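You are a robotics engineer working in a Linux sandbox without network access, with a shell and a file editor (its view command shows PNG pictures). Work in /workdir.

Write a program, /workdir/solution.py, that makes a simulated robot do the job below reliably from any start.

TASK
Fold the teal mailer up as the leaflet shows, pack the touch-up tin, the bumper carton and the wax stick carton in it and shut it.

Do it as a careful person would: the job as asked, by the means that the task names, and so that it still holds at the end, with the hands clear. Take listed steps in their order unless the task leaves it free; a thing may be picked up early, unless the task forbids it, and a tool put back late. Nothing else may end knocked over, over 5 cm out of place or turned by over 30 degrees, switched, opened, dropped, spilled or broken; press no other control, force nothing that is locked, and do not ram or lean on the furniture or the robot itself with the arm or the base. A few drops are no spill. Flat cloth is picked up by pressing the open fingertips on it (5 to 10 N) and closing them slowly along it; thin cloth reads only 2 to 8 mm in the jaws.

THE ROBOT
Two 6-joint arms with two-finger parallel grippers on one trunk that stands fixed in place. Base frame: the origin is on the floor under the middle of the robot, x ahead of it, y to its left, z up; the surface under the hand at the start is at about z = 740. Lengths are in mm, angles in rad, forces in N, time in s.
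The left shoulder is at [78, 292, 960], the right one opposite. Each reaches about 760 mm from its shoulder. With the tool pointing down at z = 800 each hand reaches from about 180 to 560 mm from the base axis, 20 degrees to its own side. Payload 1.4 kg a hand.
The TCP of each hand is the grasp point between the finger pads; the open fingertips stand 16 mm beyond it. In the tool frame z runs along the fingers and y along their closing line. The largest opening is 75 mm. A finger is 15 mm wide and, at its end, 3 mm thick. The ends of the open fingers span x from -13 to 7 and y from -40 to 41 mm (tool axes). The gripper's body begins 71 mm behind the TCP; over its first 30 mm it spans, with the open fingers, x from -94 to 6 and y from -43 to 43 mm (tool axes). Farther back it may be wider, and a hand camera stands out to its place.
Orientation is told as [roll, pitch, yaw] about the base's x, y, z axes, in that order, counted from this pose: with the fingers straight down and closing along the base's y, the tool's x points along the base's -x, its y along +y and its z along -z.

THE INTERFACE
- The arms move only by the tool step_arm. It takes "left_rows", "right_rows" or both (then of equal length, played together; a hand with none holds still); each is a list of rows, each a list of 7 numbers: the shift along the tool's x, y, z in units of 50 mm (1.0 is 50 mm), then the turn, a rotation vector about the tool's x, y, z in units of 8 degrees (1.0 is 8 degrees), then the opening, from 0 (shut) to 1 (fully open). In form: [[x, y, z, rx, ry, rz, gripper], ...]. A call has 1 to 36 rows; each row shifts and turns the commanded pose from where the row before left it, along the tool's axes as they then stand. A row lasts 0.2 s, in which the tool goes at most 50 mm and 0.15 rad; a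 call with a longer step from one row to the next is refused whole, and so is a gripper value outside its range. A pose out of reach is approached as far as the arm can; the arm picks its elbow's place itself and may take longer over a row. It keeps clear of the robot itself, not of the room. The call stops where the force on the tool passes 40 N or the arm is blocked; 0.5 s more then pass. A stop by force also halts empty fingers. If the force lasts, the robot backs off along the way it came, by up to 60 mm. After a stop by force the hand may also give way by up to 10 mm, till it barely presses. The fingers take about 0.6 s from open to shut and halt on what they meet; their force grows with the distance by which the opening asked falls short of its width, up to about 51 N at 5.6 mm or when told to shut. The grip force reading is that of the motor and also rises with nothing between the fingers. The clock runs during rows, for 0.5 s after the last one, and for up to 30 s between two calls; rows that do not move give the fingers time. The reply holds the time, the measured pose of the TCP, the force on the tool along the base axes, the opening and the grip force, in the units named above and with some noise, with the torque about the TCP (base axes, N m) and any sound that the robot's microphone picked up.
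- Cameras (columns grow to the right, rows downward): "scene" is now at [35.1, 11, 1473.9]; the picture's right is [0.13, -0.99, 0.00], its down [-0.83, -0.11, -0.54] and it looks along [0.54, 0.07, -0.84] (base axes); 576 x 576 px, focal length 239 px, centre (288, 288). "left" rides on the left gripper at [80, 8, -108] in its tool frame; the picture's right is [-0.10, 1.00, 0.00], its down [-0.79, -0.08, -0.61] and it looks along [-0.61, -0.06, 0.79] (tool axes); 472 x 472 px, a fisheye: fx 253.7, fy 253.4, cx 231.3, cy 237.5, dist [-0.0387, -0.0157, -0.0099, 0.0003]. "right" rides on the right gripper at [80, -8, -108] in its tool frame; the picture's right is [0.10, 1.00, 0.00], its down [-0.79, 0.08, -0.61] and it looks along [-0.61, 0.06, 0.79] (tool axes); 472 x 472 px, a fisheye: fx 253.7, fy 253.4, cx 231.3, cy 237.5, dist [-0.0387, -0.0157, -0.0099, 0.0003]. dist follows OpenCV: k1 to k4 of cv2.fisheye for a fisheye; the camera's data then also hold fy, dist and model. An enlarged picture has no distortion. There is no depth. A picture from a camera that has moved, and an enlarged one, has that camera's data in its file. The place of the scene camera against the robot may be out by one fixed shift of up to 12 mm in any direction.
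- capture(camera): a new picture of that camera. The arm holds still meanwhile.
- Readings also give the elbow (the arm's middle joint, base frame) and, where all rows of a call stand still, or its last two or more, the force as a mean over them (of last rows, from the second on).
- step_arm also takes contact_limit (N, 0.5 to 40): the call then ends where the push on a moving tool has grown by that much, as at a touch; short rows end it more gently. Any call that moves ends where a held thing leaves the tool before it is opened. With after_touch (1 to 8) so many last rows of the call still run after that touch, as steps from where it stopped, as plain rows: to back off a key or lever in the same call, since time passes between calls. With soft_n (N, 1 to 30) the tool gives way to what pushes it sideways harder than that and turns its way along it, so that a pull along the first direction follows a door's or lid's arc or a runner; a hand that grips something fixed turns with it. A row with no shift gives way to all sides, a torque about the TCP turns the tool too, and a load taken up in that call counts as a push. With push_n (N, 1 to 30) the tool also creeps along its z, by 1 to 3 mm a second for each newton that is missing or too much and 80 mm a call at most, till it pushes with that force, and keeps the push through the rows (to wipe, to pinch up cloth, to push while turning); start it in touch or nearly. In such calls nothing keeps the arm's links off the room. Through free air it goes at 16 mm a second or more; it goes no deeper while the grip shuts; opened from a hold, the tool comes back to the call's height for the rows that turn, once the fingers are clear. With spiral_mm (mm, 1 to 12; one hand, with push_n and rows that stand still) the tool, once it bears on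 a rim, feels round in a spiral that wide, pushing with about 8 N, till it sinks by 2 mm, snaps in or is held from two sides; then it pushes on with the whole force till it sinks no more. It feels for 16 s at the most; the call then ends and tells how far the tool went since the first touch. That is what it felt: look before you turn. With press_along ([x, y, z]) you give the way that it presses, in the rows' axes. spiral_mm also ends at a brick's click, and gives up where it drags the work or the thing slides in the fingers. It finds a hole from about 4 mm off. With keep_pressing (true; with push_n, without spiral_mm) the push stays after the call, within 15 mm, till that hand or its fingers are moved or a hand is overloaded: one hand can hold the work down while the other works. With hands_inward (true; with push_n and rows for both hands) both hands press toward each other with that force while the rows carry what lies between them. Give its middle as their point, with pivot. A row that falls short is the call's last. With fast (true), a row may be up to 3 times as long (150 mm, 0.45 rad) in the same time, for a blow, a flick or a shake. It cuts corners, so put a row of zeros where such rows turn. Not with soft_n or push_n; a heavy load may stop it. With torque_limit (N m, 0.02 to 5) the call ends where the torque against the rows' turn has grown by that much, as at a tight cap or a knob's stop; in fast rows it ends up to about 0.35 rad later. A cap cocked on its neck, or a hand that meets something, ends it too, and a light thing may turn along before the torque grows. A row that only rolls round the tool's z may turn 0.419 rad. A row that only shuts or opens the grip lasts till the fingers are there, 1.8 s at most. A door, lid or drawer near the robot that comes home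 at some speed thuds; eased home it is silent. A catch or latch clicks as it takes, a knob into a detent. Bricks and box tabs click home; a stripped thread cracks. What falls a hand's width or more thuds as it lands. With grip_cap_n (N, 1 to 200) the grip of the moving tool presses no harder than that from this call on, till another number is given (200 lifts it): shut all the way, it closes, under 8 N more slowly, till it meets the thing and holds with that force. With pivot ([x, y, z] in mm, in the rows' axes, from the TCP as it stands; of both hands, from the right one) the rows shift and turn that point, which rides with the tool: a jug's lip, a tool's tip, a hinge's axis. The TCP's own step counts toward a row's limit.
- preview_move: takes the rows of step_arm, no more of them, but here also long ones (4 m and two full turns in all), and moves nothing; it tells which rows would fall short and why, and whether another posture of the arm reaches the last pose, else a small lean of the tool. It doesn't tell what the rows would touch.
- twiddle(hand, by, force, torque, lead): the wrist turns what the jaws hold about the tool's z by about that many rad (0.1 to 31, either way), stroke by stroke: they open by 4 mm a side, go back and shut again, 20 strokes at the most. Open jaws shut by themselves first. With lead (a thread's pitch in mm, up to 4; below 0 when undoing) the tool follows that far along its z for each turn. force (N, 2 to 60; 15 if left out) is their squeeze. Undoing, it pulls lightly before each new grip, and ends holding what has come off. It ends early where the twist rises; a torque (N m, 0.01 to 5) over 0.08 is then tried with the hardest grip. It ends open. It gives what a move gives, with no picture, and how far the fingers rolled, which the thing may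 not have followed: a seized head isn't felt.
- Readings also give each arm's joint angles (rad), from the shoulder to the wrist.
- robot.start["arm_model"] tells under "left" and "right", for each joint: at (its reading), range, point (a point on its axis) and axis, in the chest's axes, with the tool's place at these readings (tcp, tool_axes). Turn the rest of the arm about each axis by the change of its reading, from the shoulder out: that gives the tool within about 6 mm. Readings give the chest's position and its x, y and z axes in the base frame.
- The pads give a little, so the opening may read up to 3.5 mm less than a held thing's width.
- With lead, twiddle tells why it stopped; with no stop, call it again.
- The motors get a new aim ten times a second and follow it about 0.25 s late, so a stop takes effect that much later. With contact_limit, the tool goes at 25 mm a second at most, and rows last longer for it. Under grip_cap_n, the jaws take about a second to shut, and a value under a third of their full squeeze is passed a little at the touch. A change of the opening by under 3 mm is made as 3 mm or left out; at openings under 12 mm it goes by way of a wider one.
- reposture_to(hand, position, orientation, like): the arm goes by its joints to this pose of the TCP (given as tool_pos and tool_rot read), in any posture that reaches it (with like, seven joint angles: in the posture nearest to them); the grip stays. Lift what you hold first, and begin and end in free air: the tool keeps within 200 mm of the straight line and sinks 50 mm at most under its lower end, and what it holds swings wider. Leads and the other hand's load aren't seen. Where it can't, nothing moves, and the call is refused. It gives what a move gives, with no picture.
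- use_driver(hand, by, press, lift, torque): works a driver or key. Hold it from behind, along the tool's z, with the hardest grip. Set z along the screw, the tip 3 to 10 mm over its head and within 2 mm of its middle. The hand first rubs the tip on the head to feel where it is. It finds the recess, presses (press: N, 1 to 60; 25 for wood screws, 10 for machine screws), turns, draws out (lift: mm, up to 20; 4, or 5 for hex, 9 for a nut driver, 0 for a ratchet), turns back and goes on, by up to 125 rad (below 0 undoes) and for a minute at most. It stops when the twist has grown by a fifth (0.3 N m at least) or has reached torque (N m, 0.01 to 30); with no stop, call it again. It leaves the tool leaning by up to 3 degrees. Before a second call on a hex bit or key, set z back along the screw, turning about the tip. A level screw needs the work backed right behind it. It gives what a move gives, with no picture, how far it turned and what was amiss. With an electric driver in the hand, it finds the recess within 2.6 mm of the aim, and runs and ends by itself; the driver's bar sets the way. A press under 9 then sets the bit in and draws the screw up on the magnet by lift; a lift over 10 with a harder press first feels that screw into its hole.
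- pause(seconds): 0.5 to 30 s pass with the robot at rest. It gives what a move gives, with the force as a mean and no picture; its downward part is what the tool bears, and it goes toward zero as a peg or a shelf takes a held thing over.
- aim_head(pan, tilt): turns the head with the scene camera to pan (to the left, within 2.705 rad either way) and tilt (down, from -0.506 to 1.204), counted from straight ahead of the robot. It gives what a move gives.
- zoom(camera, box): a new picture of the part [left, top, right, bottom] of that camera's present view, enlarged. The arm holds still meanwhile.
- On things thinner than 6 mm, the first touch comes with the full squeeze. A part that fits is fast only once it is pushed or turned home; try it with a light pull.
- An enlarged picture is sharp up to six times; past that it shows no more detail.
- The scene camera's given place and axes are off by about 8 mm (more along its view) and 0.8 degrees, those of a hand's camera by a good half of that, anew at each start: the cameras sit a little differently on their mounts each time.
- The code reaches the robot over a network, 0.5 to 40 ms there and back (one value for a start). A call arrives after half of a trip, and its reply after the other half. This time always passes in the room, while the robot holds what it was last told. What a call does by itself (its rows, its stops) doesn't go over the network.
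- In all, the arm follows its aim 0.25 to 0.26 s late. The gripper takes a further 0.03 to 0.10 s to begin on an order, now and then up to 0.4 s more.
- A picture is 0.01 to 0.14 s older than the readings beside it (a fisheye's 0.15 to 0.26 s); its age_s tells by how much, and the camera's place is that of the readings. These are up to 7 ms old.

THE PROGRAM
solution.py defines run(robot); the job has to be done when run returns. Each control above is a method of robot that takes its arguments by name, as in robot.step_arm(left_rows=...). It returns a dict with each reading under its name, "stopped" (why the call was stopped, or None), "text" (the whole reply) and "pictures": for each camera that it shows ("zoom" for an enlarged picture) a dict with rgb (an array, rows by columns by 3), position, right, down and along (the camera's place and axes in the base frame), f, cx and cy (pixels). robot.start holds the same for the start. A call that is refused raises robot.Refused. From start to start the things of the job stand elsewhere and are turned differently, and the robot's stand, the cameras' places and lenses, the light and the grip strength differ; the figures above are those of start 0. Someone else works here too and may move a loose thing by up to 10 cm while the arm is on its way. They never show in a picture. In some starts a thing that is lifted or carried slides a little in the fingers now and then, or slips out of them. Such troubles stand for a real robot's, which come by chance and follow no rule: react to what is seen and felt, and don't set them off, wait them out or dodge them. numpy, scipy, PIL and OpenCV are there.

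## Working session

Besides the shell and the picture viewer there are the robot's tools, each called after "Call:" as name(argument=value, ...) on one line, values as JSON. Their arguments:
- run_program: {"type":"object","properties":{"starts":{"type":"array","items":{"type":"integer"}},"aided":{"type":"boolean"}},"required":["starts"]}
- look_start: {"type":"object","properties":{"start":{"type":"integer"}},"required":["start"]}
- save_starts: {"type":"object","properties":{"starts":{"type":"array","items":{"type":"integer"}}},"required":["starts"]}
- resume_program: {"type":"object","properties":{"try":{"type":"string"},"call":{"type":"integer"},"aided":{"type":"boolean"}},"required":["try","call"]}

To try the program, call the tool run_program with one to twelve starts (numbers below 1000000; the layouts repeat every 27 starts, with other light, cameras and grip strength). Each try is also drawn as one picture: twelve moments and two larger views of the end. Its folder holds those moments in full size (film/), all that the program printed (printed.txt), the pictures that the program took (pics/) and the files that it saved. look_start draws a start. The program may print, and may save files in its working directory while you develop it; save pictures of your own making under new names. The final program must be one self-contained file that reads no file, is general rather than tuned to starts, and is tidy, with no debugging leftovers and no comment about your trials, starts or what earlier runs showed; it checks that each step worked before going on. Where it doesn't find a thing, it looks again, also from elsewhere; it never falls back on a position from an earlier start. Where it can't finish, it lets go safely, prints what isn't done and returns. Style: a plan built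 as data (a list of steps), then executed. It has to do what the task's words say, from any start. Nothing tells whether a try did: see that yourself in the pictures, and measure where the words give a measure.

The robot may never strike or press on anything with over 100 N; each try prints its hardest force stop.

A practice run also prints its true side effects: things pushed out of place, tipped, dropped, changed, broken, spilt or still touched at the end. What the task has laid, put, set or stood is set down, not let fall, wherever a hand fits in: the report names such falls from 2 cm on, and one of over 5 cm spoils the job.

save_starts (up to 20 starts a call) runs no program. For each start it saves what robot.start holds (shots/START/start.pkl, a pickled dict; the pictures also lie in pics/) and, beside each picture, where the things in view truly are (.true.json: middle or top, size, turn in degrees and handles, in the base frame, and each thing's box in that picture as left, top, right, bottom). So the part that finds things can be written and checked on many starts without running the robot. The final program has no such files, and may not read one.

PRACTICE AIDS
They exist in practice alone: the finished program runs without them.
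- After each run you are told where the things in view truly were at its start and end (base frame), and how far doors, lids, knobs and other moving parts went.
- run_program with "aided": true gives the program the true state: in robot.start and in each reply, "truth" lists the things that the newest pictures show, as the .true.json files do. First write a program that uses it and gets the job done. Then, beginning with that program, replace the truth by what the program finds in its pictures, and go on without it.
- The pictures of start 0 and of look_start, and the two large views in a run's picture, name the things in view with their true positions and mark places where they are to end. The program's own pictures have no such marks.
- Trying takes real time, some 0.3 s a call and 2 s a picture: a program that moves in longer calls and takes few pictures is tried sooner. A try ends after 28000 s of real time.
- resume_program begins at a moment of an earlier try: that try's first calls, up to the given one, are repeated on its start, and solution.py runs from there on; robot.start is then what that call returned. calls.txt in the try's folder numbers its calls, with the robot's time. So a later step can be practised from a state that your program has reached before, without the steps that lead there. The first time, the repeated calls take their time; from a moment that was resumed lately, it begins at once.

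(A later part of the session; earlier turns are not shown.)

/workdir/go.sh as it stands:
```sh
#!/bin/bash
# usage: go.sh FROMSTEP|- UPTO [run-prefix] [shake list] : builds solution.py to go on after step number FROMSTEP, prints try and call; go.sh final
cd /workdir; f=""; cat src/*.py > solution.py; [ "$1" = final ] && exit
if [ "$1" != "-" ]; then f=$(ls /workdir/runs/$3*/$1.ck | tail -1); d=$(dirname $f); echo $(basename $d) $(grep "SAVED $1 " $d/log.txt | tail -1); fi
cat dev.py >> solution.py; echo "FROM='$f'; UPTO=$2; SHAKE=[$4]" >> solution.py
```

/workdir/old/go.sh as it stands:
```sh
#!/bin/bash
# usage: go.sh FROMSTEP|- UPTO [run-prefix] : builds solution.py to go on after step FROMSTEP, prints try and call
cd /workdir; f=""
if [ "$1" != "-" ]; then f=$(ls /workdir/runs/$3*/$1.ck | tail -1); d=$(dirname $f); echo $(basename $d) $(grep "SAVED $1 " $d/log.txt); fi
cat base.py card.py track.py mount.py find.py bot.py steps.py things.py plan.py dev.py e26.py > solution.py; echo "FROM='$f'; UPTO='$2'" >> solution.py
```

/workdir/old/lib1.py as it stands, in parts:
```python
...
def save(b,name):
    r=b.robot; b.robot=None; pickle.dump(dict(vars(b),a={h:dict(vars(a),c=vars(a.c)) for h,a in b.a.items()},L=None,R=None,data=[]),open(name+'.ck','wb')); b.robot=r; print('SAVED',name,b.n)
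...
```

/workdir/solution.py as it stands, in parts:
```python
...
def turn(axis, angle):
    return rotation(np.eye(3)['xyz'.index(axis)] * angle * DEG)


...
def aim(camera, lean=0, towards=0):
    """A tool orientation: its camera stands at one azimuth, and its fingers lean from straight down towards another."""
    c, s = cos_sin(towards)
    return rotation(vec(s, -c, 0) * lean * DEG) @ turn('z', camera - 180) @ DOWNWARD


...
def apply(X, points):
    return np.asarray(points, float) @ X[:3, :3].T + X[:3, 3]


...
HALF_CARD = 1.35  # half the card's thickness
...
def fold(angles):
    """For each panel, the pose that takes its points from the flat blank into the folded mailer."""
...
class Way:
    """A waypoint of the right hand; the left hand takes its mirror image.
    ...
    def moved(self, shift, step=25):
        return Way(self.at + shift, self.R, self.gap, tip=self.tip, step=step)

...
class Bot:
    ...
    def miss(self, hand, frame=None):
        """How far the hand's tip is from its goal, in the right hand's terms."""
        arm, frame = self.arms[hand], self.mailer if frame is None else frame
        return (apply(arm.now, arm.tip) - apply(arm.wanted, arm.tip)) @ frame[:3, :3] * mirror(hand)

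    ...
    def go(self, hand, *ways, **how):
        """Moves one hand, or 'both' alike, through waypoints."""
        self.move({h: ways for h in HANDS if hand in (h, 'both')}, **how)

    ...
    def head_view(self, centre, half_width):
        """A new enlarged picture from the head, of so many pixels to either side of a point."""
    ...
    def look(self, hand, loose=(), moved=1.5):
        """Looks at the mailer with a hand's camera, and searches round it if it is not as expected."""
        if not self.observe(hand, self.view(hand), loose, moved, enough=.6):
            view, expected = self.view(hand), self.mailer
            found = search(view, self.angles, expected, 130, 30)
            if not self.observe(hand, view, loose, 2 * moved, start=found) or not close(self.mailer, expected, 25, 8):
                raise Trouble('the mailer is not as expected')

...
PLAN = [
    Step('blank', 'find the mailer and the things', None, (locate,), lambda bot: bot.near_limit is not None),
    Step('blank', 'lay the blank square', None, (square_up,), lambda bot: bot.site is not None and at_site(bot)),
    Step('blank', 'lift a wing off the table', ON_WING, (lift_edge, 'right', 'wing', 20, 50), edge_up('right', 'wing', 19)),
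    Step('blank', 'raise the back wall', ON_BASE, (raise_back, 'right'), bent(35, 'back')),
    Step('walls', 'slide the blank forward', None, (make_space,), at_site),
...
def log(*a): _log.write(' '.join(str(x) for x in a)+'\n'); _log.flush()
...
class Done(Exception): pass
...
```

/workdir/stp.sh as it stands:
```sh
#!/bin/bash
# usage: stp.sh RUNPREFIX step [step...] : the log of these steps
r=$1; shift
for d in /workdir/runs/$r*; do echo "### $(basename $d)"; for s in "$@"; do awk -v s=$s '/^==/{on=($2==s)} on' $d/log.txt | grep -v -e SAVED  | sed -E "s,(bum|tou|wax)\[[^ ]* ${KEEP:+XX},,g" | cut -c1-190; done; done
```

Call:
resume_program(try="106_start47", call=554, aided=true)

```text
start 47: the program ran to its end; ended at 1019 s after 13 calls; force stops 0; side effects: kit box lid is still touched; kit box flap is still touched; picture: runs/109_start47/film.png
truly, at the start (base frame, mm): teal mailer middle [279.0, -126.0, 741.0], turned -65.0 degrees; touch-up tin middle [456.0, 215.0, 751.0], turned -76.0 degrees; teal mailer inside top [283.0, -124.0, 743.0], turned -65.0 degrees; bumper carton middle [485.0, -425.0, 750.0], turned -151.0 degrees; wax stick carton middle [366.0, -481.0, 749.0], turned 103.0 degrees; teal mailer left back ear middle [308.0, 25.0, 741.0], turned to 0.0 degrees (shut 90.0, open 0.0); teal mailer left outer wall middle [221.0, -1.0, 741.0], turned to -0.0 degrees (shut 90.0, open 0.0); teal mailer left wall top middle [206.0, 34.0, 741.0], turned to 0.0 degrees (shut 90.0, open 0.0); teal mailer left inner wall middle [190.0, 67.0, 741.0], turned to 0.0 degrees (shut 90.0, open 0.0); teal mailer back wall middle [362.0, -88.0, 741.0], turned to -0.0 degrees (shut 90.0, open 0.0); teal mailer left lid wing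 middle [394.0, 56.0, 741.0], turned to 0.0 degrees (shut 90.0, open 0.0); teal mailer left front ear middle [145.0, -50.0, 741.0], turned to -0.0 degrees (shut 90.0, open 0.0); teal mailer lid middle [443.0, -50.0, 741.0], turned to -0.0 degrees (shut 90.0, open 0.0); teal mailer front wall middle [197.0, -164.0, 741.0], turned to 0.0 degrees (shut 90.0, open 0.0); teal mailer right inner wall middle [368.0, -320.0, 741.0], turned to 0.0 degrees (shut 90.0, open 0.0); teal mailer right wall top middle [353.0, -286.0, 741.0], turned to 0.0 degrees (shut 90.0, open 0.0)
truly, at the end (base frame, mm): teal mailer middle [409.0, -5.0, 741.0], turned -90.0 degrees; touch-up tin middle [411.0, 47.0, 754.0], turned -63.0 degrees; teal mailer inside top [413.0, -5.0, 743.0], turned -90.0 degrees; bumper carton middle [415.0, -15.0, 753.0], turned 179.0 degrees; wax stick carton middle [409.0, -68.0, 752.0], turned -180.0 degrees; teal mailer tuck flap middle [404.0, -5.0, 929.0], turned to 47.2 degrees (shut 90.0, open 0.0); teal mailer lid middle [448.0, -5.0, 863.0], turned to 15.9 degrees (shut 90.0, open 0.0); teal mailer left lid wing middle [424.0, 84.0, 855.0], turned to 96.6 degrees (shut 90.0, open 0.0); teal mailer left wall top middle [409.0, 95.0, 811.0], turned to 80.6 degrees (shut 90.0, open 0.0); teal mailer right lid wing middle [423.0, -93.0, 855.0], turned to 98.9 degrees (shut 90.0, open 0.0); teal mailer left outer wall middle [409.0, 99.0, 776.0], turned to 89.7 degrees (shut 90.0, open 0.0); teal mailer left inner wall middle [409.0, 92.0, 778.0], turned to 98.8 degrees (shut 90.0, open 0.0); teal mailer back wall middle [465.0, -5.0, 776.0], turned to 91.1 degrees (shut 90.0, open 0.0); teal mailer right wall top middle [408.0, -105.0, 811.0], turned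 to 80.5 degrees (shut 90.0, open 0.0); teal mailer right inner wall middle [408.0, -101.0, 778.0], turned to 98.9 degrees (shut 90.0, open 0.0); teal mailer front wall middle [352.0, -4.0, 776.0], turned to 89.5 degrees (shut 90.0, open 0.0)
truly, parts that move: teal mailer left back ear turns from 90 (shut) to 0 (open) degrees: 0 at the start, 0 to 0 on the way, 0 at the end; teal mailer left outer wall turns from 90 (shut) to 0 (open) degrees: -0 at the start, -0 to 89.7 on the way, 89.7 at the end; teal mailer left wall top turns from 90 (shut) to 0 (open) degrees: 0 at the start, 0 to 80.6 on the way, 80.6 at the end; teal mailer left inner wall turns from 90 (shut) to 0 (open) degrees: 0 at the start, 0 to 98.9 on the way, 98.8 at the end; teal mailer back wall turns from 90 (shut) to 0 (open) degrees: -0 at the start, -0 to 91.1 on the way, 91.1 at the end; teal mailer left lid wing turns from 90 (shut) to 0 (open) degrees: 0 at the start, 0 to 96.6 on the way, 96.6 at the end; teal mailer left front ear turns from 90 (shut) to 0 (open) degrees: -0 at the start, -0 to -0 on the way, -0 at the end; teal mailer lid turns from 90 (shut) to 0 (open) degrees: -0 at the start, -0 to 15.9 on the way, 15.9 at the end
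```

```bash
cd /workdir && ./stp.sh 109 27 | tail -n +5
```

```text
[559] take_over:6 m[410,-5]-90 | r [-2,5,188] e[-2,-2,-1] g52
[560] take_over:7  | r [-2,8,189] e[-2,3,1] g52
[561] take_over:8  | r [-2,21,185] e[-2,12,0] g49
[562] take_over:9 lid=8 tuck=76 | l [51,36,182] e[1,-3,1] g28
[564] take_over:11 back=91 lid=16 m[409,-5]-90 tuck=47 | l [231,-30,191] e[1,0,1] g28
[565] take:1  | l [165,-26,135] e[1,-1,0] g0
[566] see l take:2 104 0.4 REJECTED [0. 0. 0.] lid:2/16 tuck:85/47
[567] see l take:2 115 0.45 REJECTED [0. 0. 0.] lid:2/16 tuck:85/47
TROUBLE 27 the mailer is not as expected
```

```bash
cd /workdir && ./go.sh 26 27 106_start47 && cat >> solution.py <<'E'
def test(bot, hand):
    from PIL import Image
    def w(lean,tilt,clear=0,force=(0,0,0),gap=66):
        X=fold(bot.angles); R=turn('x',tilt)@aim(0,lean,180)
        return Way(apply(X['tuck'],(0,278,-HALF_CARD-clear)),R,gap,force,(2,-np.sign(R[1,1])*gap/2,16),step=8)
    bot.go(hand,w(48,-3,30).moved((150,0,10)),w(48,-3,30).moved((0,0,0)),settle=2); bot.look(hand,{'lid':5,'tuck':5})
    for lean,tilt in ((48,-3),(40,-3),(34,-3),(28,-3),(28,4),(34,-10)):
        bot.go(hand,w(lean,tilt,8),w(lean,tilt,3),trim=1); bot.go(hand,w(lean,tilt,0,(0,0,-5)),settle=2); a=bot.miss(hand)
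        bot.go(hand,w(lean,tilt,0,(0,1.5,-5)),settle=3); b=bot.miss(hand); bot.go(hand,w(lean,tilt,0,(0,2.5,-5)),settle=3); c=bot.miss(hand)
        log('RES',lean,tilt,a,b-a,c-a,np.round(bot.arms[hand].q[2:],2).tolist()); bot.go(hand,w(lean,tilt,0,(0,0,-2)),w(lean,tilt,8))
    for lean,tilt,cl in ((28,-6,20),(28,-12,20),(28,-12,45)):
        bot.go(hand,w(lean,tilt,cl),settle=4); a=bot.arms[hand]; log('RES',lean,tilt,cl,np.round(a.goal,2).tolist(),np.round(a.q,2).tolist())
    Image.fromarray(bot.head_view(apply(bot.arms[hand].now,(-43,0,-130)),60).rgb).save('scene.jpg')
    raise Done()
PLAN[27]=PLAN[27]._replace(work=(test,'right'))
E
```

```text
106_start47 SAVED 26 554
```

Call:
resume_program(try="106_start47", call=554)

```text
start 47: the program ran to its end; ended at 1049 s after 41 calls; force stops 1, the hardest at 40 N; side effects: kit box flap is still touched; picture: runs/110_start47/film.png
truly, at the start (base frame, mm): teal mailer middle [279.0, -126.0, 741.0], turned -65.0 degrees; touch-up tin middle [456.0, 215.0, 751.0], turned -76.0 degrees; teal mailer inside top [283.0, -124.0, 743.0], turned -65.0 degrees; bumper carton middle [485.0, -425.0, 750.0], turned -151.0 degrees; wax stick carton middle [366.0, -481.0, 749.0], turned 103.0 degrees; teal mailer left back ear middle [308.0, 25.0, 741.0], turned to 0.0 degrees (shut 90.0, open 0.0); teal mailer left outer wall middle [221.0, -1.0, 741.0], turned to -0.0 degrees (shut 90.0, open 0.0); teal mailer left wall top middle [206.0, 34.0, 741.0], turned to 0.0 degrees (shut 90.0, open 0.0); teal mailer left inner wall middle [190.0, 67.0, 741.0], turned to 0.0 degrees (shut 90.0, open 0.0); teal mailer back wall middle [362.0, -88.0, 741.0], turned to -0.0 degrees (shut 90.0,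 open 0.0); teal mailer left lid wing middle [394.0, 56.0, 741.0], turned to 0.0 degrees (shut 90.0, open 0.0); teal mailer left front ear middle [145.0, -50.0, 741.0], turned to -0.0 degrees (shut 90.0, open 0.0); teal mailer lid middle [443.0, -50.0, 741.0], turned to -0.0 degrees (shut 90.0, open 0.0); teal mailer front wall middle [197.0, -164.0, 741.0], turned to 0.0 degrees (shut 90.0, open 0.0); teal mailer right inner wall middle [368.0, -320.0, 741.0], turned to 0.0 degrees (shut 90.0, open 0.0); teal mailer right wall top middle [353.0, -286.0, 741.0], turned to 0.0 degrees (shut 90.0, open 0.0)
truly, at the end (base frame, mm): teal mailer middle [411.0, -5.0, 741.0], turned -90.0 degrees; touch-up tin middle [413.0, 47.0, 754.0], turned -62.0 degrees; teal mailer inside top [415.0, -5.0, 743.0], turned -90.0 degrees; bumper carton middle [418.0, -15.0, 753.0], turned 180.0 degrees; wax stick carton middle [412.0, -68.0, 752.0], turned -179.0 degrees; teal mailer tuck flap middle [432.0, -5.0, 924.0], turned to 80.1 degrees (shut 90.0, open 0.0); teal mailer left lid wing middle [440.0, 84.0, 864.0], turned to 96.6 degrees (shut 90.0, open 0.0); teal mailer lid middle [465.0, -5.0, 865.0], turned to 3.3 degrees (shut 90.0, open 0.0); teal mailer left wall top middle [412.0, 95.0, 811.0], turned to 80.4 degrees (shut 90.0, open 0.0); teal mailer right lid wing middle [440.0, -93.0, 864.0], turned to 98.9 degrees (shut 90.0, open 0.0); teal mailer left inner wall middle [412.0, 92.0, 778.0], turned to 98.9 degrees (shut 90.0, open 0.0); teal mailer left outer wall middle [412.0, 99.0, 776.0], turned to 89.7 degrees (shut 90.0, open 0.0); teal mailer back wall middle [468.0, -5.0, 776.0], turned to 89.7 degrees (shut 90.0, open 0.0); teal mailer front wall middle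 [355.0, -5.0, 776.0], turned to 89.6 degrees (shut 90.0, open 0.0); teal mailer right wall top middle [411.0, -105.0, 811.0], turned to 80.4 degrees (shut 90.0, open 0.0); teal mailer right inner wall middle [411.0, -101.0, 778.0], turned to 98.9 degrees (shut 90.0, open 0.0)
truly, parts that move: teal mailer left back ear turns from 90 (shut) to 0 (open) degrees: 0 at the start, 0 to 0 on the way, 0 at the end; teal mailer left outer wall turns from 90 (shut) to 0 (open) degrees: -0 at the start, -0 to 89.7 on the way, 89.7 at the end; teal mailer left wall top turns from 90 (shut) to 0 (open) degrees: 0 at the start, 0 to 80.4 on the way, 80.4 at the end; teal mailer left inner wall turns from 90 (shut) to 0 (open) degrees: 0 at the start, 0 to 98.9 on the way, 98.9 at the end; teal mailer back wall turns from 90 (shut) to 0 (open) degrees: -0 at the start, -0 to 89.7 on the way, 89.7 at the end; teal mailer left lid wing turns from 90 (shut) to 0 (open) degrees: 0 at the start, 0 to 96.6 on the way, 96.6 at the end; teal mailer left front ear turns from 90 (shut) to 0 (open) degrees: -0 at the start, -0 to -0 on the way, -0 at the end; teal mailer lid turns from 90 (shut) to 0 (open) degrees: -0 at the start, -0 to 3.7 on the way, 3.3 at the end
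```

```bash
cd /workdir && grep -E 'RES|CRASH|TROU|!!' runs/110*/log.txt | cut -c1-200
```

```text
RES 48 -3 [-2.4  1.   0.7] [ 0.9  3.8 -0.5] [ 1.9 10.6 -1.5] [1.42, 0.64, 0.83, -0.96]
RES 40 -3 [ 1.3  1.1 -0.2] [ 0.9  0.9 -0.2] [ 1.4  1.2 -0.4] [1.26, 0.86, 0.95, -0.97]
RES 34 -3 [ 0.4 -1.1 -1.1] [ 1.   0.7 -0.4] [ 1.3  1.4 -0.5] [1.12, 0.99, 1.04, -0.97]
RES 28 -3 [ 1.3 -0.9 -1.2] [ 1.   0.3 -0.4] [ 1.4  1.1 -0.3] [0.97, 1.13, 1.13, -0.97]
RES 28 4 [-0.1  1.7 -0.2] [ 1.   0.7 -0.3] [ 1.5  1.2 -0.4] [1.18, 0.93, 1.2, -0.96]
RES 34 -10 [ 3.6  2.6 -0.4] [ 1.1  0.6 -0.4] [ 1.5  1.  -0.5] [0.92, 1.17, 1.0, -0.98]
RES 28 -6 20 [0.57, 0.83, 0.72, 1.31, 1.1, -0.97] [0.57, 0.84, 0.68, 1.33, 1.1, -0.97]
RES 28 -12 20 [0.53, 0.96, 0.51, 1.48, 0.97, -1.04] [0.52, 0.98, 0.44, 1.24, 0.96, -1.04]
!! 595 stopped in row 7 (right hand): FORCE (the readings are from after the stop)
TROUBLE 27 a hand was held up
```

View /workdir/runs/110_start47/scene.jpg

```text
The path /workdir/runs/110_start47/scene.jpg does not exist. Please provide a valid path.
```

```bash
cd /workdir; wc -l src/*; cat go.sh; cat src/5_folding.py
```

```text
   133 src/1_geometry.py
   116 src/2_mailer.py
   336 src/3_vision.py
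   405 src/4_robot.py
   506 src/5_folding.py
   400 src/6_things.py
   167 src/7_plan.py
  2063 total
#!/bin/bash
# usage: go.sh FROMSTEP|- UPTO [run-prefix] [shake list] : builds solution.py to go on after step number FROMSTEP, prints try and call; go.sh final
cd /workdir; f=""; cat src/*.py > solution.py; [ "$1" = final ] && exit
if [ "$1" != "-" ]; then f=$(ls /workdir/runs/$3*/$1.ck | tail -1); d=$(dirname $f); echo $(basename $d) $(grep "SAVED $1 " $d/log.txt | tail -1); fi
cat dev.py >> solution.py; echo "FROM='$f'; UPTO=$2; SHAKE=[$4]" >> solution.py
# ---- Holding the mailer ----

READY = Way((230, -30, 190), aim(300, 30, 180))
ASIDE = Way((430, 210, 210), aim(270, 10, 60))  # over the desk, out of the head camera's way


class Anchor:
    """A hand that presses the mailer onto the table. Spreading its fingers props the walls up from inside."""

    def __init__(self, hand, at, R, gap, force=22, approach=90, spread=None, level=0):
        self.hand, self.at, self.R, self.gap = hand, at, R, gap
        self.force, self.approach, self.spread, self.level = force, approach, spread, level

    def over(self, height, back=0, **more):
        return Way(vec(*self.at, self.level + height) - back * self.R[:, 2], self.R, **more)

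    def pressing(self, share=1, against=(0, 0, 0)):
        return self.over(2, force=(.4 * against[0], -.4 * against[1], -self.force * share))

    def take(self, bot):
        bot.go(self.hand, self.over(0, self.approach, gap=self.gap), settle=2)
        bot.look(self.hand)
        bot.go(self.hand, self.over(0, 25), settle=2)
        bot.observe(self.hand, bot.view(self.hand), moved=1)
        bot.go(self.hand, self.over(3, 6, step=8), settle=0, trim=2 * (self.level > 0))
        if self.spread:
            bot.go(self.hand, self.over(8, gap=self.spread, step=2), settle=2, trim=1)
            bot.angles.update({wall: min(bot.angles[wall], 85) for wall in ('front', 'back')})
        bot.go(self.hand, self.over(2, step=3), *[self.pressing(t * t) for t in sweep(.2, 1, 8)])

    def release(self, bot):
        bot.go(self.hand, *[self.pressing(t * t) for t in np.linspace(.8, .2, 5)], self.over(6),
               self.over(10, gap=self.gap, step=2), self.over(0, self.approach))


def tuck_way(bot, gap, back=0, down=0, step=25, **creases):
    """The fingers round the tuck flap."""
    X = fold({**bot.angles, **creases})['tuck']
    y, z = X[:3, 2], -X[:3, :3] @ (*cos_sin(50), 0)
    return Way(apply(X, (50, 251, 0)) - back * z, np.c_[np.cross(y, z), y, z], gap, (0, 0, -down),
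               creases=creases, step=step)


class LidHold:
    """A hand that takes the upright tuck flap between its fingers and bears down on it."""

    def __init__(self, hand):
        self.hand = hand

    def take(self, bot):
        bot.go(self.hand, Way((150, -70, 170), aim(325, 28, 150), 50), settle=2)
        bot.look(self.hand, {'lid': 3, 'tuck': 3}, moved=3)
        bot.go(self.hand, tuck_way(bot, 50, 120), tuck_way(bot, 50), tuck_way(bot, 14), trim=3)
        bot.go(self.hand, tuck_way(bot, 0), settle=4)
        if bot.arms[self.hand].gap < .5:
            raise Trouble('the tuck flap is not between the fingers')
        bot.go(self.hand, tuck_way(bot, 0, down=3), tuck_way(bot, 0, down=6))

    def release(self, bot):
        bot.go(self.hand, tuck_way(bot, 0), tuck_way(bot, 20), tuck_way(bot, 40), tuck_way(bot, 40, 110))


def braced(bot, hand, *ways, **how):
    """Moves a hand while the one that holds the mailer down pushes back against it."""
    bot.move({hand: ways, bot.hold.hand: [bot.hold.pressing(against=way.force) for way in ways]}, **how)


def firmly(bot, hand, ways, extra=(0, 0, 0)):
    """Goes through waypoints one by one, leaning harder on whatever holds the hand back; gives that extra force."""
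    for way in ways:
        way.force = way.force + extra
        braced(bot, hand, way, settle=0)
        if norm(bot.miss(hand)) > 20:
            raise Trouble('the card does not give way')
        extra = np.clip(extra - .15 * bot.miss(hand), -5, 5)
    return extra


# ---- Raising the walls ----

EDGES = {'wing': (152.5, 186, 0), 'inner': (247.5, -5, 0)}


def edge_height(bot, hand, panel):
    return apply(bot.shape(hand, panel), EDGES[panel])[2] - HALF_CARD


def lift_edge(bot, hand, panel, goal, top, tilt=0):
    """Bends a flat wing or inner wall up to the angle `top`, and further, until its edge rests `goal` over the table.

    The inner face of an open finger bears on the edge and keeps pushing along the panel while it swings up.
    """
    edge, loose = vec(*EDGES[panel]), {panel: 12}
    radius = edge[0] - (92.4 if panel == 'wing' else 177.2)
    bending = 1.05 * np.ptp(CORNERS[f'right {panel}'][:, 1]) / radius  # the force at which the crease gives
    moved = 2

    def way(angle, beyond=0, above=0, push=0, bend=0, down=0, deep=0, **more):
        c, s = cos_sin(angle)
        along, across = vec(c, 0, s), vec(-s, 0, c)
        at = edge + (-radius, 0, above - 1 + min(angle / 5, 2)) + (radius + beyond) * along
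        R = aim(270, 8 + deep, 180) @ turn('y', -np.interp(angle, (10, 40), (0, tilt)))
        gap = np.interp(angle, (20, 60), (OPEN, 55))
        return Way(at, R, gap, bend * across - push * along - (0, 0, down), (3, -gap / 2, 16 - deep), **more)

    bot.go(hand, way(0, 9, 90))
    for _ in range(6):
        bot.go(hand, way(0, 12, 19 + edge_height(bot, hand, panel)), settle=2)
        bot.look(hand, loose if panel == 'wing' else {**loose, 'outer': 3, 'top': 3}, moved)
        height, moved = edge_height(bot, hand, panel), 2
        if height > goal:
            bot.go(hand, way(0, 20, 100))
            return
        now = max(math.asin(height / radius) / DEG, 0)
        down, deep = (4, 0) if now < 3 else (0, min(height, 9))
        push = 8 if deep < 5 else 5
        bot.go(hand, way(now, 7, 8, deep=deep, step=7), way(now, 7, down=down / 2, deep=deep, step=3),
               way(now, 7, down=down, deep=deep), trim=0 if down else 2)
        braced(bot, hand, *[way(now, 7 - 7 * t, 0, (push + .75 * down) * t, 0, down, deep) for t in sweep(0, 1, 8)])
        braced(bot, hand, way(now, 0, 0, push + down / 2, 0, down / 2, deep), way(now, 0, 0, push, 0, down / 4, deep),
               settle=0)
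        for low, high in itertools.pairwise(np.linspace(now, top, math.ceil((top - now) / 24) + 1)):
            braced(bot, hand, *[way(a, 0, 0, push, bending * min((a - now) / 15, 1), 0, deep, step=4, creases={panel: a})
                                for a in sweep(low, high, 4)], settle=0)
            if bot.miss(hand)[::2] @ cos_sin(high) < -18:  # the finger has slipped over the edge
                moved = 5
                break
        else:
            bot.wait(2)
            top += 4
        braced(bot, hand, way(high, 0, 0, 4, bending, deep=deep), way(high, deep=deep),
               way(high, 10 + deep, deep=deep, step=8),
               way(high / 2, 14 + deep, deep=deep, creases={panel: max(now, (high - 12) / 2)}))
    raise Trouble('the edge would not come up')


def wing_way(back, out=24, below=0, gap=0, force=0, base=0, wing=33, **more):
    """The fingers round the lid's raised wing; `base` is how far the base stands up from the front crease."""
    give, crease = min(back / 3, 5), vec(0, -56.4, HALF_CARD)
    X = pose(turn('x', base), crease) @ pose(p=-crease)
    X = X @ fold({'back': back - give, 'lid': give, 'right wing': wing})['right wing']
    y, z = X[:3, 2], -X[:3, :3] @ (*cos_sin(np.interp(back + base, (0, 30, 100), (-15, 5, 45))), 0)
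    return Way(apply(X, (92.4 + out, 186, -HALF_CARD - below)), np.c_[np.cross(y, z), y, z], gap, y * force,
               (3, -max(gap, 3) / 2, 16), **more)


def take_wing(bot, hand):
    """Slips a finger under the raised wing and pinches it lightly."""
    back = bot.angles['back']
    bot.go(hand, wing_way(back, 110, 0, 40, wing=45), wing_way(back, 85, 14, 40), settle=2)
    bot.look(hand, {'wing': 8, 'back': 6} if back > 5 else {'wing': 8})
    back = bot.angles['back'] + bot.angles['lid']
    room, droop = min(back / 3, 10), 60 * math.sin(max(33 - bot.angle(hand, 'wing'), 0) * DEG)
    bot.go(hand, wing_way(back, 66, 7 + room + droop, 40, step=8), wing_way(back, 40, 6 + room, 40, step=6),
           *[wing_way(back, 24, 3 + room * t, gap, step=4) for t, gap in ((1, 40), (.6, 26), (.1, 12))])
    bot.go(hand, wing_way(back), settle=6, grip_cap_n=12)
    if bot.arms[hand].gap < 1:
        raise Trouble('the wing is not between the fingers')


def leave_wing(bot, hand, back, base=0):
    bot.go(hand, wing_way(back, 24, 6, 20, base=base), wing_way(back, 24, 12, 36, base=base), settle=2, grip_cap_n=200)
    bot.go(hand, wing_way(back, 100, 14, 40, base=base, creases={'wing': 32}), settle=2)


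def raise_back(bot, hand, top=104):
    """Swings the lid and the back wall up by a wing of the lid."""
    take_wing(bot, hand)
    bot.go(hand, *[wing_way(a, force=2, step=10, creases={'back': a, 'wing': 33})
                   for a in sweep(bot.angles['back'], top, 15)])
    bot.wait(3)
    bot.go(hand, *[wing_way(a, creases={'back': a}) for a in sweep(top, .47 * top, 5)])
    leave_wing(bot, hand, .47 * top)
    bot.look(hand, {'back': 10, 'lid': 6, 'wing': 8})


def raise_front(bot, hand, top=60):
    """Swings the rest of the blank up round the front wall, which is held flat; laid down again, that stands up."""
    take_wing(bot, hand)
    back, rest = bot.angles['back'], .4 * top
    for low, high in ((0, 25), (25, top)):
        bot.go(hand, *[wing_way(back - min(a / 3, 6), force=1.5, base=a, step=10) for a in sweep(low, high, 6)])
    bot.wait(4)
    bot.go(hand, *[wing_way(back + 4, base=a) for a in sweep(top, rest, 3)])
    leave_wing(bot, hand, back + 4, rest)
    bot.hold.release(bot)
    bot.hold, bot.angles['front'] = None, rest
    bot.look(OTHER[hand], {'front': 10, 'back': 6}, moved=6)


def back_way(angle, clear=0, u=78, **more):
    """A shut finger behind the lid, when the back wall has this angle."""
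    radius, (c, s), off = np.interp(angle, (0, 40, 120, 150), (128, 120, 120, 105)), cos_sin(angle), clear + 5
    yaw = np.interp(angle, (0, 15, 50, 90, 150), (-22, -18, -5, 5, 0))
    return Way((u, 56.5 + radius * c + off * s, max(5, radius * s - off * c)), turn('z', yaw) @ aim(270, 56, 180), 0, **more)


def press_wall(bot, hand, wall, u, R):
    """Presses a wall that lies folded over the base down hard, so that its crease sets at a right angle."""
    sign = 1 if wall == 'back' else -1

    def way(angle, force):
        c, s = cos_sin(angle)
        return Way((u, sign * (56.4 + 57 * c + 4.5 * s), 57 * s - 4.5 * c), R, 0, (0, -sign * min(.6 * force, 4), -force))

    def reached():
        _, v, z = bot.where(hand)
        return math.atan2(z - HALF_CARD - 3, sign * v - 56.4) / DEG

    bot.go(hand, *map(way, np.linspace(141, 150, 12), np.linspace(3, 23, 12)), settle=10)
    for force in (25.5, 26.5, 28, 30):
        bot.go(hand, way(152, force), settle=12)
        if reached() > 165:
            break
    bot.wait(3)
    bot.angles.update({f'{h} {wall} ear': np.interp(reached(), (145, 154, 166), (0, -15, -41)) for h in HANDS})
    bot.go(hand, *[way(152, force * t) for t in (.8, .6, .4, .2)], way(145, 0))


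def crease_back(bot, hand):
    """A shut finger bends the back wall over by the lid, then slides down onto the wall and presses it."""
    def way(angle, radius, u, R, force=0):
        c, s = cos_sin(angle)
        return Way((u, 56.5 + radius * c + 5 * s, radius * s - 5 * c), R, 0, (0, -s * force, c * force),
                   creases={'back': angle}, step=12)

    over = ((114, 115, 78, aim(295, 45, 195)), (131, 100, 62, aim(305, 30, 215)),
            (139, 80, 48, aim(310, 18, 208)), (142, 60, 40, aim(310, 14, 205)))
    bot.go(hand, back_way(bot.angles['back'], 15, 200), back_way(bot.angles['back'], 15, 170), settle=2)
    bot.look(hand, {'back': 8})
    now = bot.angles['back']
    bot.go(hand, back_way(now, 15))
    bot.go(hand, *[back_way(a, creases={'back': a}) for a in sweep(now, 100, 5)])
    for angle, radius, u, R in over:
        bot.go(hand, way(angle, radius, u, R, 2 * (radius > 90)), settle=0)
    press_wall(bot, hand, 'back', u, R)
    bot.go(hand, *[way(angle - 5, *rest) for angle, *rest in over[::-1]], back_way(100, creases={'back': 96}),
           back_way(84), back_way(84, 0, 180), settle=2)
    bot.look(hand, {'back': 10, 'lid': 6, 'left back ear': 12, 'right back ear': 12})


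def push_wing(bot, hand, out, goal):
    """Pushes on a wing of the lid from in front, `out` from its crease, until the creases have the angles `goal`."""
    def way(share, clear=0, aside=0, **more):
        creases = {name: now[name] + (angle - now[name]) * share for name, angle in goal.items()}
        at = apply(bot.shape(hand, 'wing', **creases), (92.4 + out, 186, HALF_CARD + 4 + clear))
        return Way(at + (aside, 0, 0), aim(350, 48, 112), 0, creases=creases, **more)

    now = {name: bot.angle(hand, name) for name in goal}
    bot.go(hand, way(0, 25, 70), way(0, 22), settle=2)
    bot.look(hand, {'back': 4, 'lid': 3, 'wing': 6})
    now = {name: bot.angle(hand, name) for name in goal}
    bot.go(hand, way(0, 4), *[way(t, step=8) for t in sweep(0, 1, 4)], settle=5)
    bot.go(hand, way(.5, step=10), way(0, 15), settle=2)
    bot.angles.update(sided(hand, way(.7).creases))
    bot.look(hand, {'back': 8, 'lid': 5, 'wing': 12})


def crease_front(bot, hand, u=-20):
    """A shut finger takes the raised front wall by its edge, bends it over and presses it down."""
    def way(angle, clear=0, force=0, **more):
        (c, s), (cos, sin), off = cos_sin(angle), cos_sin(max(angle, 90)), clear + 4.5
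        R = aim(350, np.interp(angle, (60, 140), (7, 22)), np.interp(angle, (60, 140), (90, 125)))
        at = u, -56.4 - 69 * c + 12 * cos - off * sin, max(69 * s - 12 * sin - off * cos, 4)
        return Way(at, R, 0, (0, force * s, force * c), **more)

    first = way(bot.angles['front'], 8)
    bot.go(hand, first.moved((0, 0, 90)), first.moved((0, 0, 30)), settle=2)
    bot.look(hand, {'front': 8})
    now = bot.angles['front']
    bot.go(hand, way(now, 8, step=8), way(now))
    for low, high in ((now, 90), (90, 140)):
        if low < high:
            braced(bot, hand, *[way(a, force=3, step=10, creases={'front': a}) for a in sweep(low, high, 7)])
    press_wall(bot, hand, 'front', u, way(140).R)
    braced(bot, hand, *[way(a, creases={'front': max(a, 96)}) for a in sweep(145, 82, 5)])
    bot.go(hand, way(82, 5).moved((0, 0, 60)), settle=2)
    bot.look(hand, {'front': 8, 'left front ear': 12, 'right front ear': 12})


def straighten(bot, hand, wall):
    """Pushes the front or the back wall upright from outside; any further, and it would bar the inner wall's way."""
    def way(angle, clear=0, away=0, force=0, **more):
        if wall == 'back':
            return back_way(angle, clear, 78 + .9 * away, force=(0, -force, 0), **more)
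        R, at = aim(270, 56, 180), vec(90, -77.5 - 69 * cos_sin(angle)[0] - clear, 49)
        return Way(at - away * R[:, 2], R, 0, (0, force, 0), **more)

    near, top = (100, 88) if wall == 'back' else (60, 87)
    bot.go(hand, way(bot.angles[wall], 14, 150), way(bot.angles[wall], 14, near), settle=2)
    bot.look(hand, {wall: 6})
    for _ in range(3):
        now = bot.angles[wall]
        if now > 86.5:
            break
        bot.go(hand, way(now, 14), way(now, 3, step=6))
        firmly(bot, hand, [way(a, force=1, creases={wall: min(a, 88)}) for a in (*sweep(now, top, 3), top)])
        bot.go(hand, way(top), way(80, 10, step=6), way(80, 10, near), settle=2)
        bot.look(hand, {wall: 6})
        top += 88.5 - bot.angles[wall]
    bot.go(hand, way(80, 10, 150))


# ---- Ears, wings and side walls ----

Flap = namedtuple('Flap', 'crease v radii aims clear top force pushes_from loose')
LOW_AIMS = ((275, 58, 178), (270, 58, 172), (270, 58, 165), (275, 58, 170))
HIGH_AIMS = ((280, 58, 180), (272, 58, 148), (270, 56, 110), (270, 54, 100))
FLAPS = {'front ear': Flap(100, -78.4, (44, 33, 42), LOW_AIMS, 12, 155, 1.2, 100, {'front': 4}),
         'back ear': Flap(100, 85.4, (44, 33, 42), HIGH_AIMS, 12, 155, 1.2, 100, {'back': 4}),
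         'wing': Flap(92.4, 186, (46, 38, 46), HIGH_AIMS, 14, 160, 2, 15, {'lid': 3})}


def fold_flap(bot, hand, name):
    """A shut finger sweeps an ear or a wing round its crease, far enough that it springs back to a right angle."""
    flap = FLAPS[name]

    def way(angle, clear=0, back=0, force=0, **more):
        X = bot.shape(hand, name, **{name: angle})
        R = aim(*[np.interp(angle, (0, 45, 90, 150), values) for values in zip(*flap.aims)])
        off = HALF_CARD + 4 + clear + np.interp(angle, (-45, 0), (8, 0))
        at = apply(X, (flap.crease + np.interp(angle, (0, 90, 140), flap.radii), flap.v, -off))
        return Way(at - back * R[:, 2], R, 0, X[:3, 2] * force, **more)

    now = bot.angle(hand, name)
    bot.go(hand, way(now, flap.clear, 130), way(now, flap.clear, 55), settle=2)
    bot.look(hand, {name: 6, **flap.loose})
    now, rest = bot.angle(hand, name), .575 * flap.top
    bot.go(hand, way(now, 12, step=12))
    stops = [now] + [a for a in (min(now + 50, 50), 95) if a > now + 5] + [flap.top]
    for low, high in itertools.pairwise(stops):
        bot.go(hand, *[way(a, force=flap.force * (a > flap.pushes_from), step=8, creases={name: a})
                       for a in sweep(low, high, 5)])
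    bot.wait(3)
    bot.go(hand, *[way(a, step=10, creases={name: max(a, rest)}) for a in sweep(flap.top, rest - 10, 5)],
           way(rest - 10, 6, 40), way(rest - 10, 6, 70), settle=2)
    bot.look(hand, {name: 10, **flap.loose})


def turn_side(bot, hand, v):
    """Raises a side wall; one finger then holds it up while the other turns the inner wall over the ears."""
    def creases(outer, bend):
        top = np.interp(bend, (40, 55, 125, 140), (8, 15, 80, 88))
        return {'outer': outer, 'top': top, 'inner': bend - top}

    def point(outer, bend, along, off=0):
        return apply(bot.shape(hand, 'inner', **creases(outer, bend)), (179.2 + along, v, -HALF_CARD - off))

    def way(at, lean=57, gap=0, inward=0, down=0, **more):
        return Way(at, turn('y', lean) @ aim(270, 30, 90), gap, (-inward, 0, -down), (2, gap / 2, 16), **more)

    def rising(outer, along, gap, bend=40):
        inward, up = 2.5 * cos_sin(65 - outer)
        return way(point(outer, bend, along, 1), 57, gap, inward, -up, step=8, creases=creases(outer, bend))

    def turning(bend, along):
        at = point(90, bend, along)
        span = at - (104.8, v, min(np.interp(bend, (55, 125), (60, 54)), at[2]))  # from the finger on the outer wall
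        inward, down = (np.interp(bend, (55, 90, 125, 150, 180), x) for x in ((6.5, 4.5, 2.5, 1, 0), (3, 7, 6.5, 4, 2)))
        return way(at, math.atan2(span[2], -span[0]) / DEG, norm(span) + np.interp(bend, (115, 137), (4, 0)),
                   inward, down, step=8, creases=creases(90, bend))

    def embracing(outer):
        at = apply(bot.shape(hand, 'outer', outer=outer), (157, v, -HALF_CARD))
        return way(at + turn('y', 57) @ (-OPEN, 0, 0), 57, OPEN, 2, step=8, creases={'outer': outer})

    outer, bend = bot.angle(hand, 'outer'), bot.angle(hand, 'top') + bot.angle(hand, 'inner')
    rises = [rising(*x) for x in ((8, 12, 0), (20, 12, 0), (35, 12, 0), (50, 12, 0), (63, 12, 6), (74, 12, 16),
                                  (83, 12, 26, 48)) if x[0] > min(outer, 60) - 10]
    turns = [turning(*x) for x in ((55, 12), (70, 12), (81, 13), (92, 14), (103, 15), (114, 16), (125, 17), (135, 22),
                                   (139, 33), (140, 45), (141, 48), (153, 48), (163, 48)) if x[0] > min(bend, 125) - 10]
    if outer < 15:  # under the raised edge
        u, _, z = apply(bot.shape(hand, 'inner'), EDGES['inner'])
        bot.go(hand, way((290, v, 90)), way((275, v, 30), step=15), settle=2)
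        bot.go(hand, way((max(u, 230) + 14, v, 7), step=5), way((max(u - z, 200), v, 6), step=6),
               way(point(0, 50, 30, 1), step=5), way(point(0, 50, 12, 1), step=5))
    else:  # up to a wall that has sprung half open
        if bend > 80:
            rises = [embracing(angle) for angle in np.linspace(outer - 8, 88, 5)]
        bot.go(hand, rises[0].moved((70, 0, 70)), rises[0].moved((45, 0, 0)), rises[0].moved((0, 0, 0), 6))
    firmly(bot, hand, turns, firmly(bot, hand, rises))


def roll_side(bot, hand, v=-8):
    """Rolls a side wall over the ears, pinches its two layers and wipes down them until both tabs have clicked."""
    def way(z, gap, down=0, u=100, **more):
        return Way((u, v, z), aim(270, 30, 90), gap, (0, 0, -down), **more)

    if bot.angle(hand, 'outer') > 80 and bot.angle(hand, 'top') + bot.angle(hand, 'inner') > 150:
        bot.go(hand, way(110, 50).moved((0, -40, 0)), way(75, 50, u=92), way(28, 50, u=92, step=8))
    else:
        bot.clicks = 0
        turn_side(bot, hand, v)
    bot.go(hand, way(28, 20, u=98, step=3), way(30, 0), settle=8, grip_cap_n=28)
    for grip in (8, 11, 14):
        bot.go(hand, way(30, 14, step=3), settle=3, grip_cap_n=200)
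        bot.go(hand, way(30, 0), settle=8, grip_cap_n=grip)
        for z, down in ((26, 5), (22, 10), (19, 14), (18, 17)):
            bot.go(hand, way(z, 0, down, step=2), settle=4)
            if bot.clicks > 1 or bot.where(hand)[2] < 17:
                break
        z = bot.where(hand)[2]
        bot.go(hand, *[way(z, 0, down * t) for t in (.75, .5, .25, 0)], settle=2)
        bot.go(hand, way(z, 16), settle=3)
        if bot.clicks > 1:
            bot.latched.add(hand)
            bot.angles.update(bot.fast())
            break
    bot.go(hand, way(28, 24, u=99), settle=2, grip_cap_n=200)
    bot.go(hand, way(100, 24, u=99).moved((0, -40, 0)), settle=2)


# ---- Shutting the lid ----

def bend_tuck(bot, hand):
    """The hand that holds the tuck flap turns it round its crease, and holds the lid back against that."""
    lid = max(bot.angles['lid'], 0) + 2
    for tuck in sweep(bot.angles['tuck'], 82, 4):
        way = tuck_way(bot, 0, down=5, step=8, lid=min(lid, 5), tuck=tuck)
        way.force[1] = .5
        bot.go(hand, way)
        if norm(bot.miss(hand)) > 22:
            raise Trouble('the tuck flap does not bend')


def straddle_way(bot, lid, tuck, gap=49, clear=0, force=(0, 0, 0)):
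    """The open fingers astride the corner between lid and tuck flap; the deeper they sit, the more the flap bends."""
    X = fold({**bot.angles, 'lid': lid, 'tuck': tuck})
    R = turn('x', np.clip(lid - 20, -12, 34)) @ aim(0, np.interp(lid, (10, 55), (48, 30)), 180)
    on_tuck, on_lid = (apply(X[name], (0, 235, -HALF_CARD - clear)) for name in ('tuck', 'lid'))
    along, normal, sign = X['tuck'][:3, 1], X['lid'][:3, 2], np.sign(R[1, 1])
    reach = (on_lid - on_tuck - sign * gap * R[:, 1]) @ normal / (along @ normal)
    return Way(on_tuck + reach * along, R, gap, force, (2, -sign * gap / 2, 16), {'lid': lid, 'tuck': tuck}, 6)


def lid_way(bot, lid, tilt=5, gap=70, force=0, clear=0):
    """The rear one of the open fingers on the lid."""
    X, R = fold({**bot.angles, 'lid': lid})['lid'], turn('x', tilt) @ aim(0, 28, 180)
    return Way(apply(X, (0, 195, -HALF_CARD - clear)), R, gap, X[:3, 2] * force, (2, np.sign(R[1, 1]) * gap / 2, 16),
               {'lid': lid}, 5)


def tucked_in(bot):
    """Whether the tuck flap's end lies behind the front wall."""
    _, v, z = apply(fold(bot.angles)['tuck'], (0, 298, 0))
    return v > -62 and z < 64


def take_over(bot, hand):
    """Takes the bent tuck flap over from the other hand, which then holds the box down by a side wall."""
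    other, over = OTHER[hand], straddle_way(bot, bot.angles['lid'], bot.angles['tuck'], 60, 8)
    bot.go(hand, over.moved((150, 0, 45)), over.moved((0, 0, 32)), settle=2)
    bot.look(hand, {'lid': 5, 'tuck': 5})
    lid, tuck = bot.angles['lid'], bot.angles['tuck']
    bot.go(hand, straddle_way(bot, lid, tuck, 58, 6), straddle_way(bot, lid, tuck, 52, 2), trim=2)
    bot.go(hand, straddle_way(bot, lid, tuck, 52, force=(0, 0, -4)), settle=2, grip_cap_n=12)
    bot.go(hand, straddle_way(bot, lid, tuck + 4, force=(0, 1.5, -5)), settle=2)
    bot.go(other, tuck_way(bot, 0), tuck_way(bot, 28), settle=3)
    out = tuck_way(bot, 28, 42, step=10)
    bot.go(other, out, out.moved((75, 0, 10), 15), out.moved((130, 0, 30)), READY)
    bot.hold = Anchor(other, (101, -25), aim(330, 45, 180), 0, force=12, level=72)
    bot.hold.take(bot)


def tuck_in(bot, hand, clearing=113):
    """Bends the tuck flap until it clears the front wall, and swings the lid down in short stages with a look after each."""
    def way(lid, tuck):
        c, s = cos_sin(lid)
        inward, forward = np.interp(tuck, (90, 110), (4, 2.5)), np.interp(tuck, (90, 110), (-1.5, 1.5))
        return straddle_way(bot, lid, tuck, force=(0, inward * s - forward * c, -inward * c - forward * s))

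    take_over(bot, hand)
    bot.look(hand, {'lid': 5, 'tuck': 5})
    aimed, extra = clearing - 3, (0, 0, 0)
    for _ in range(12):
        lid, tuck = bot.angles['lid'], bot.angles['tuck']
        if tuck < 72:
            raise Trouble('the tuck flap has slipped from the fingers')
        if tuck < clearing - 5:
            path = zip(sweep(lid, min(lid + 3, 52), 5), [*sweep(tuck, aimed, 4), aimed])
        else:
            path = [(angle, aimed) for angle in sweep(lid, lid + np.clip(62 - lid, 4, 15), 4)]
        extra = firmly(bot, hand, [way(*angles) for angles in path], extra)
        bot.look(hand, {'lid': 5, 'tuck': 5})
        if tucked_in(bot):
            break
        aimed += np.clip(.5 * (clearing - bot.angles['tuck']), -4, 4)
    else:
        raise Trouble('the tuck flap would not go in')
    bot.go(hand, lid_way(bot, 66, 28, 54, 5), lid_way(bot, 70, 15, 70, 5), settle=2, grip_cap_n=200)
    press_home(bot, hand)


def press_home(bot, hand):
    """The finger that bears on the lid presses it shut and leaves it."""
    for lid, force in ((76, 6), (84, 6), (90, 6), (92, 7)):
        bot.go(hand, lid_way(bot, lid, force=force), settle=3)
    bot.wait(3)
    bot.go(hand, lid_way(bot, 90, force=4), *[lid_way(bot, 90, clear=x) for x in (0, 10, 60)], settle=3)
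    bot.angles['tuck'] = 88
    change_hold(bot, None)
    bot.wait(8)
    bot.go(hand, Way((170, -60, 110), aim(340, 45, 170)), settle=2)
    bot.look(hand, {'lid': 12, 'tuck': 4}, moved=5)
```

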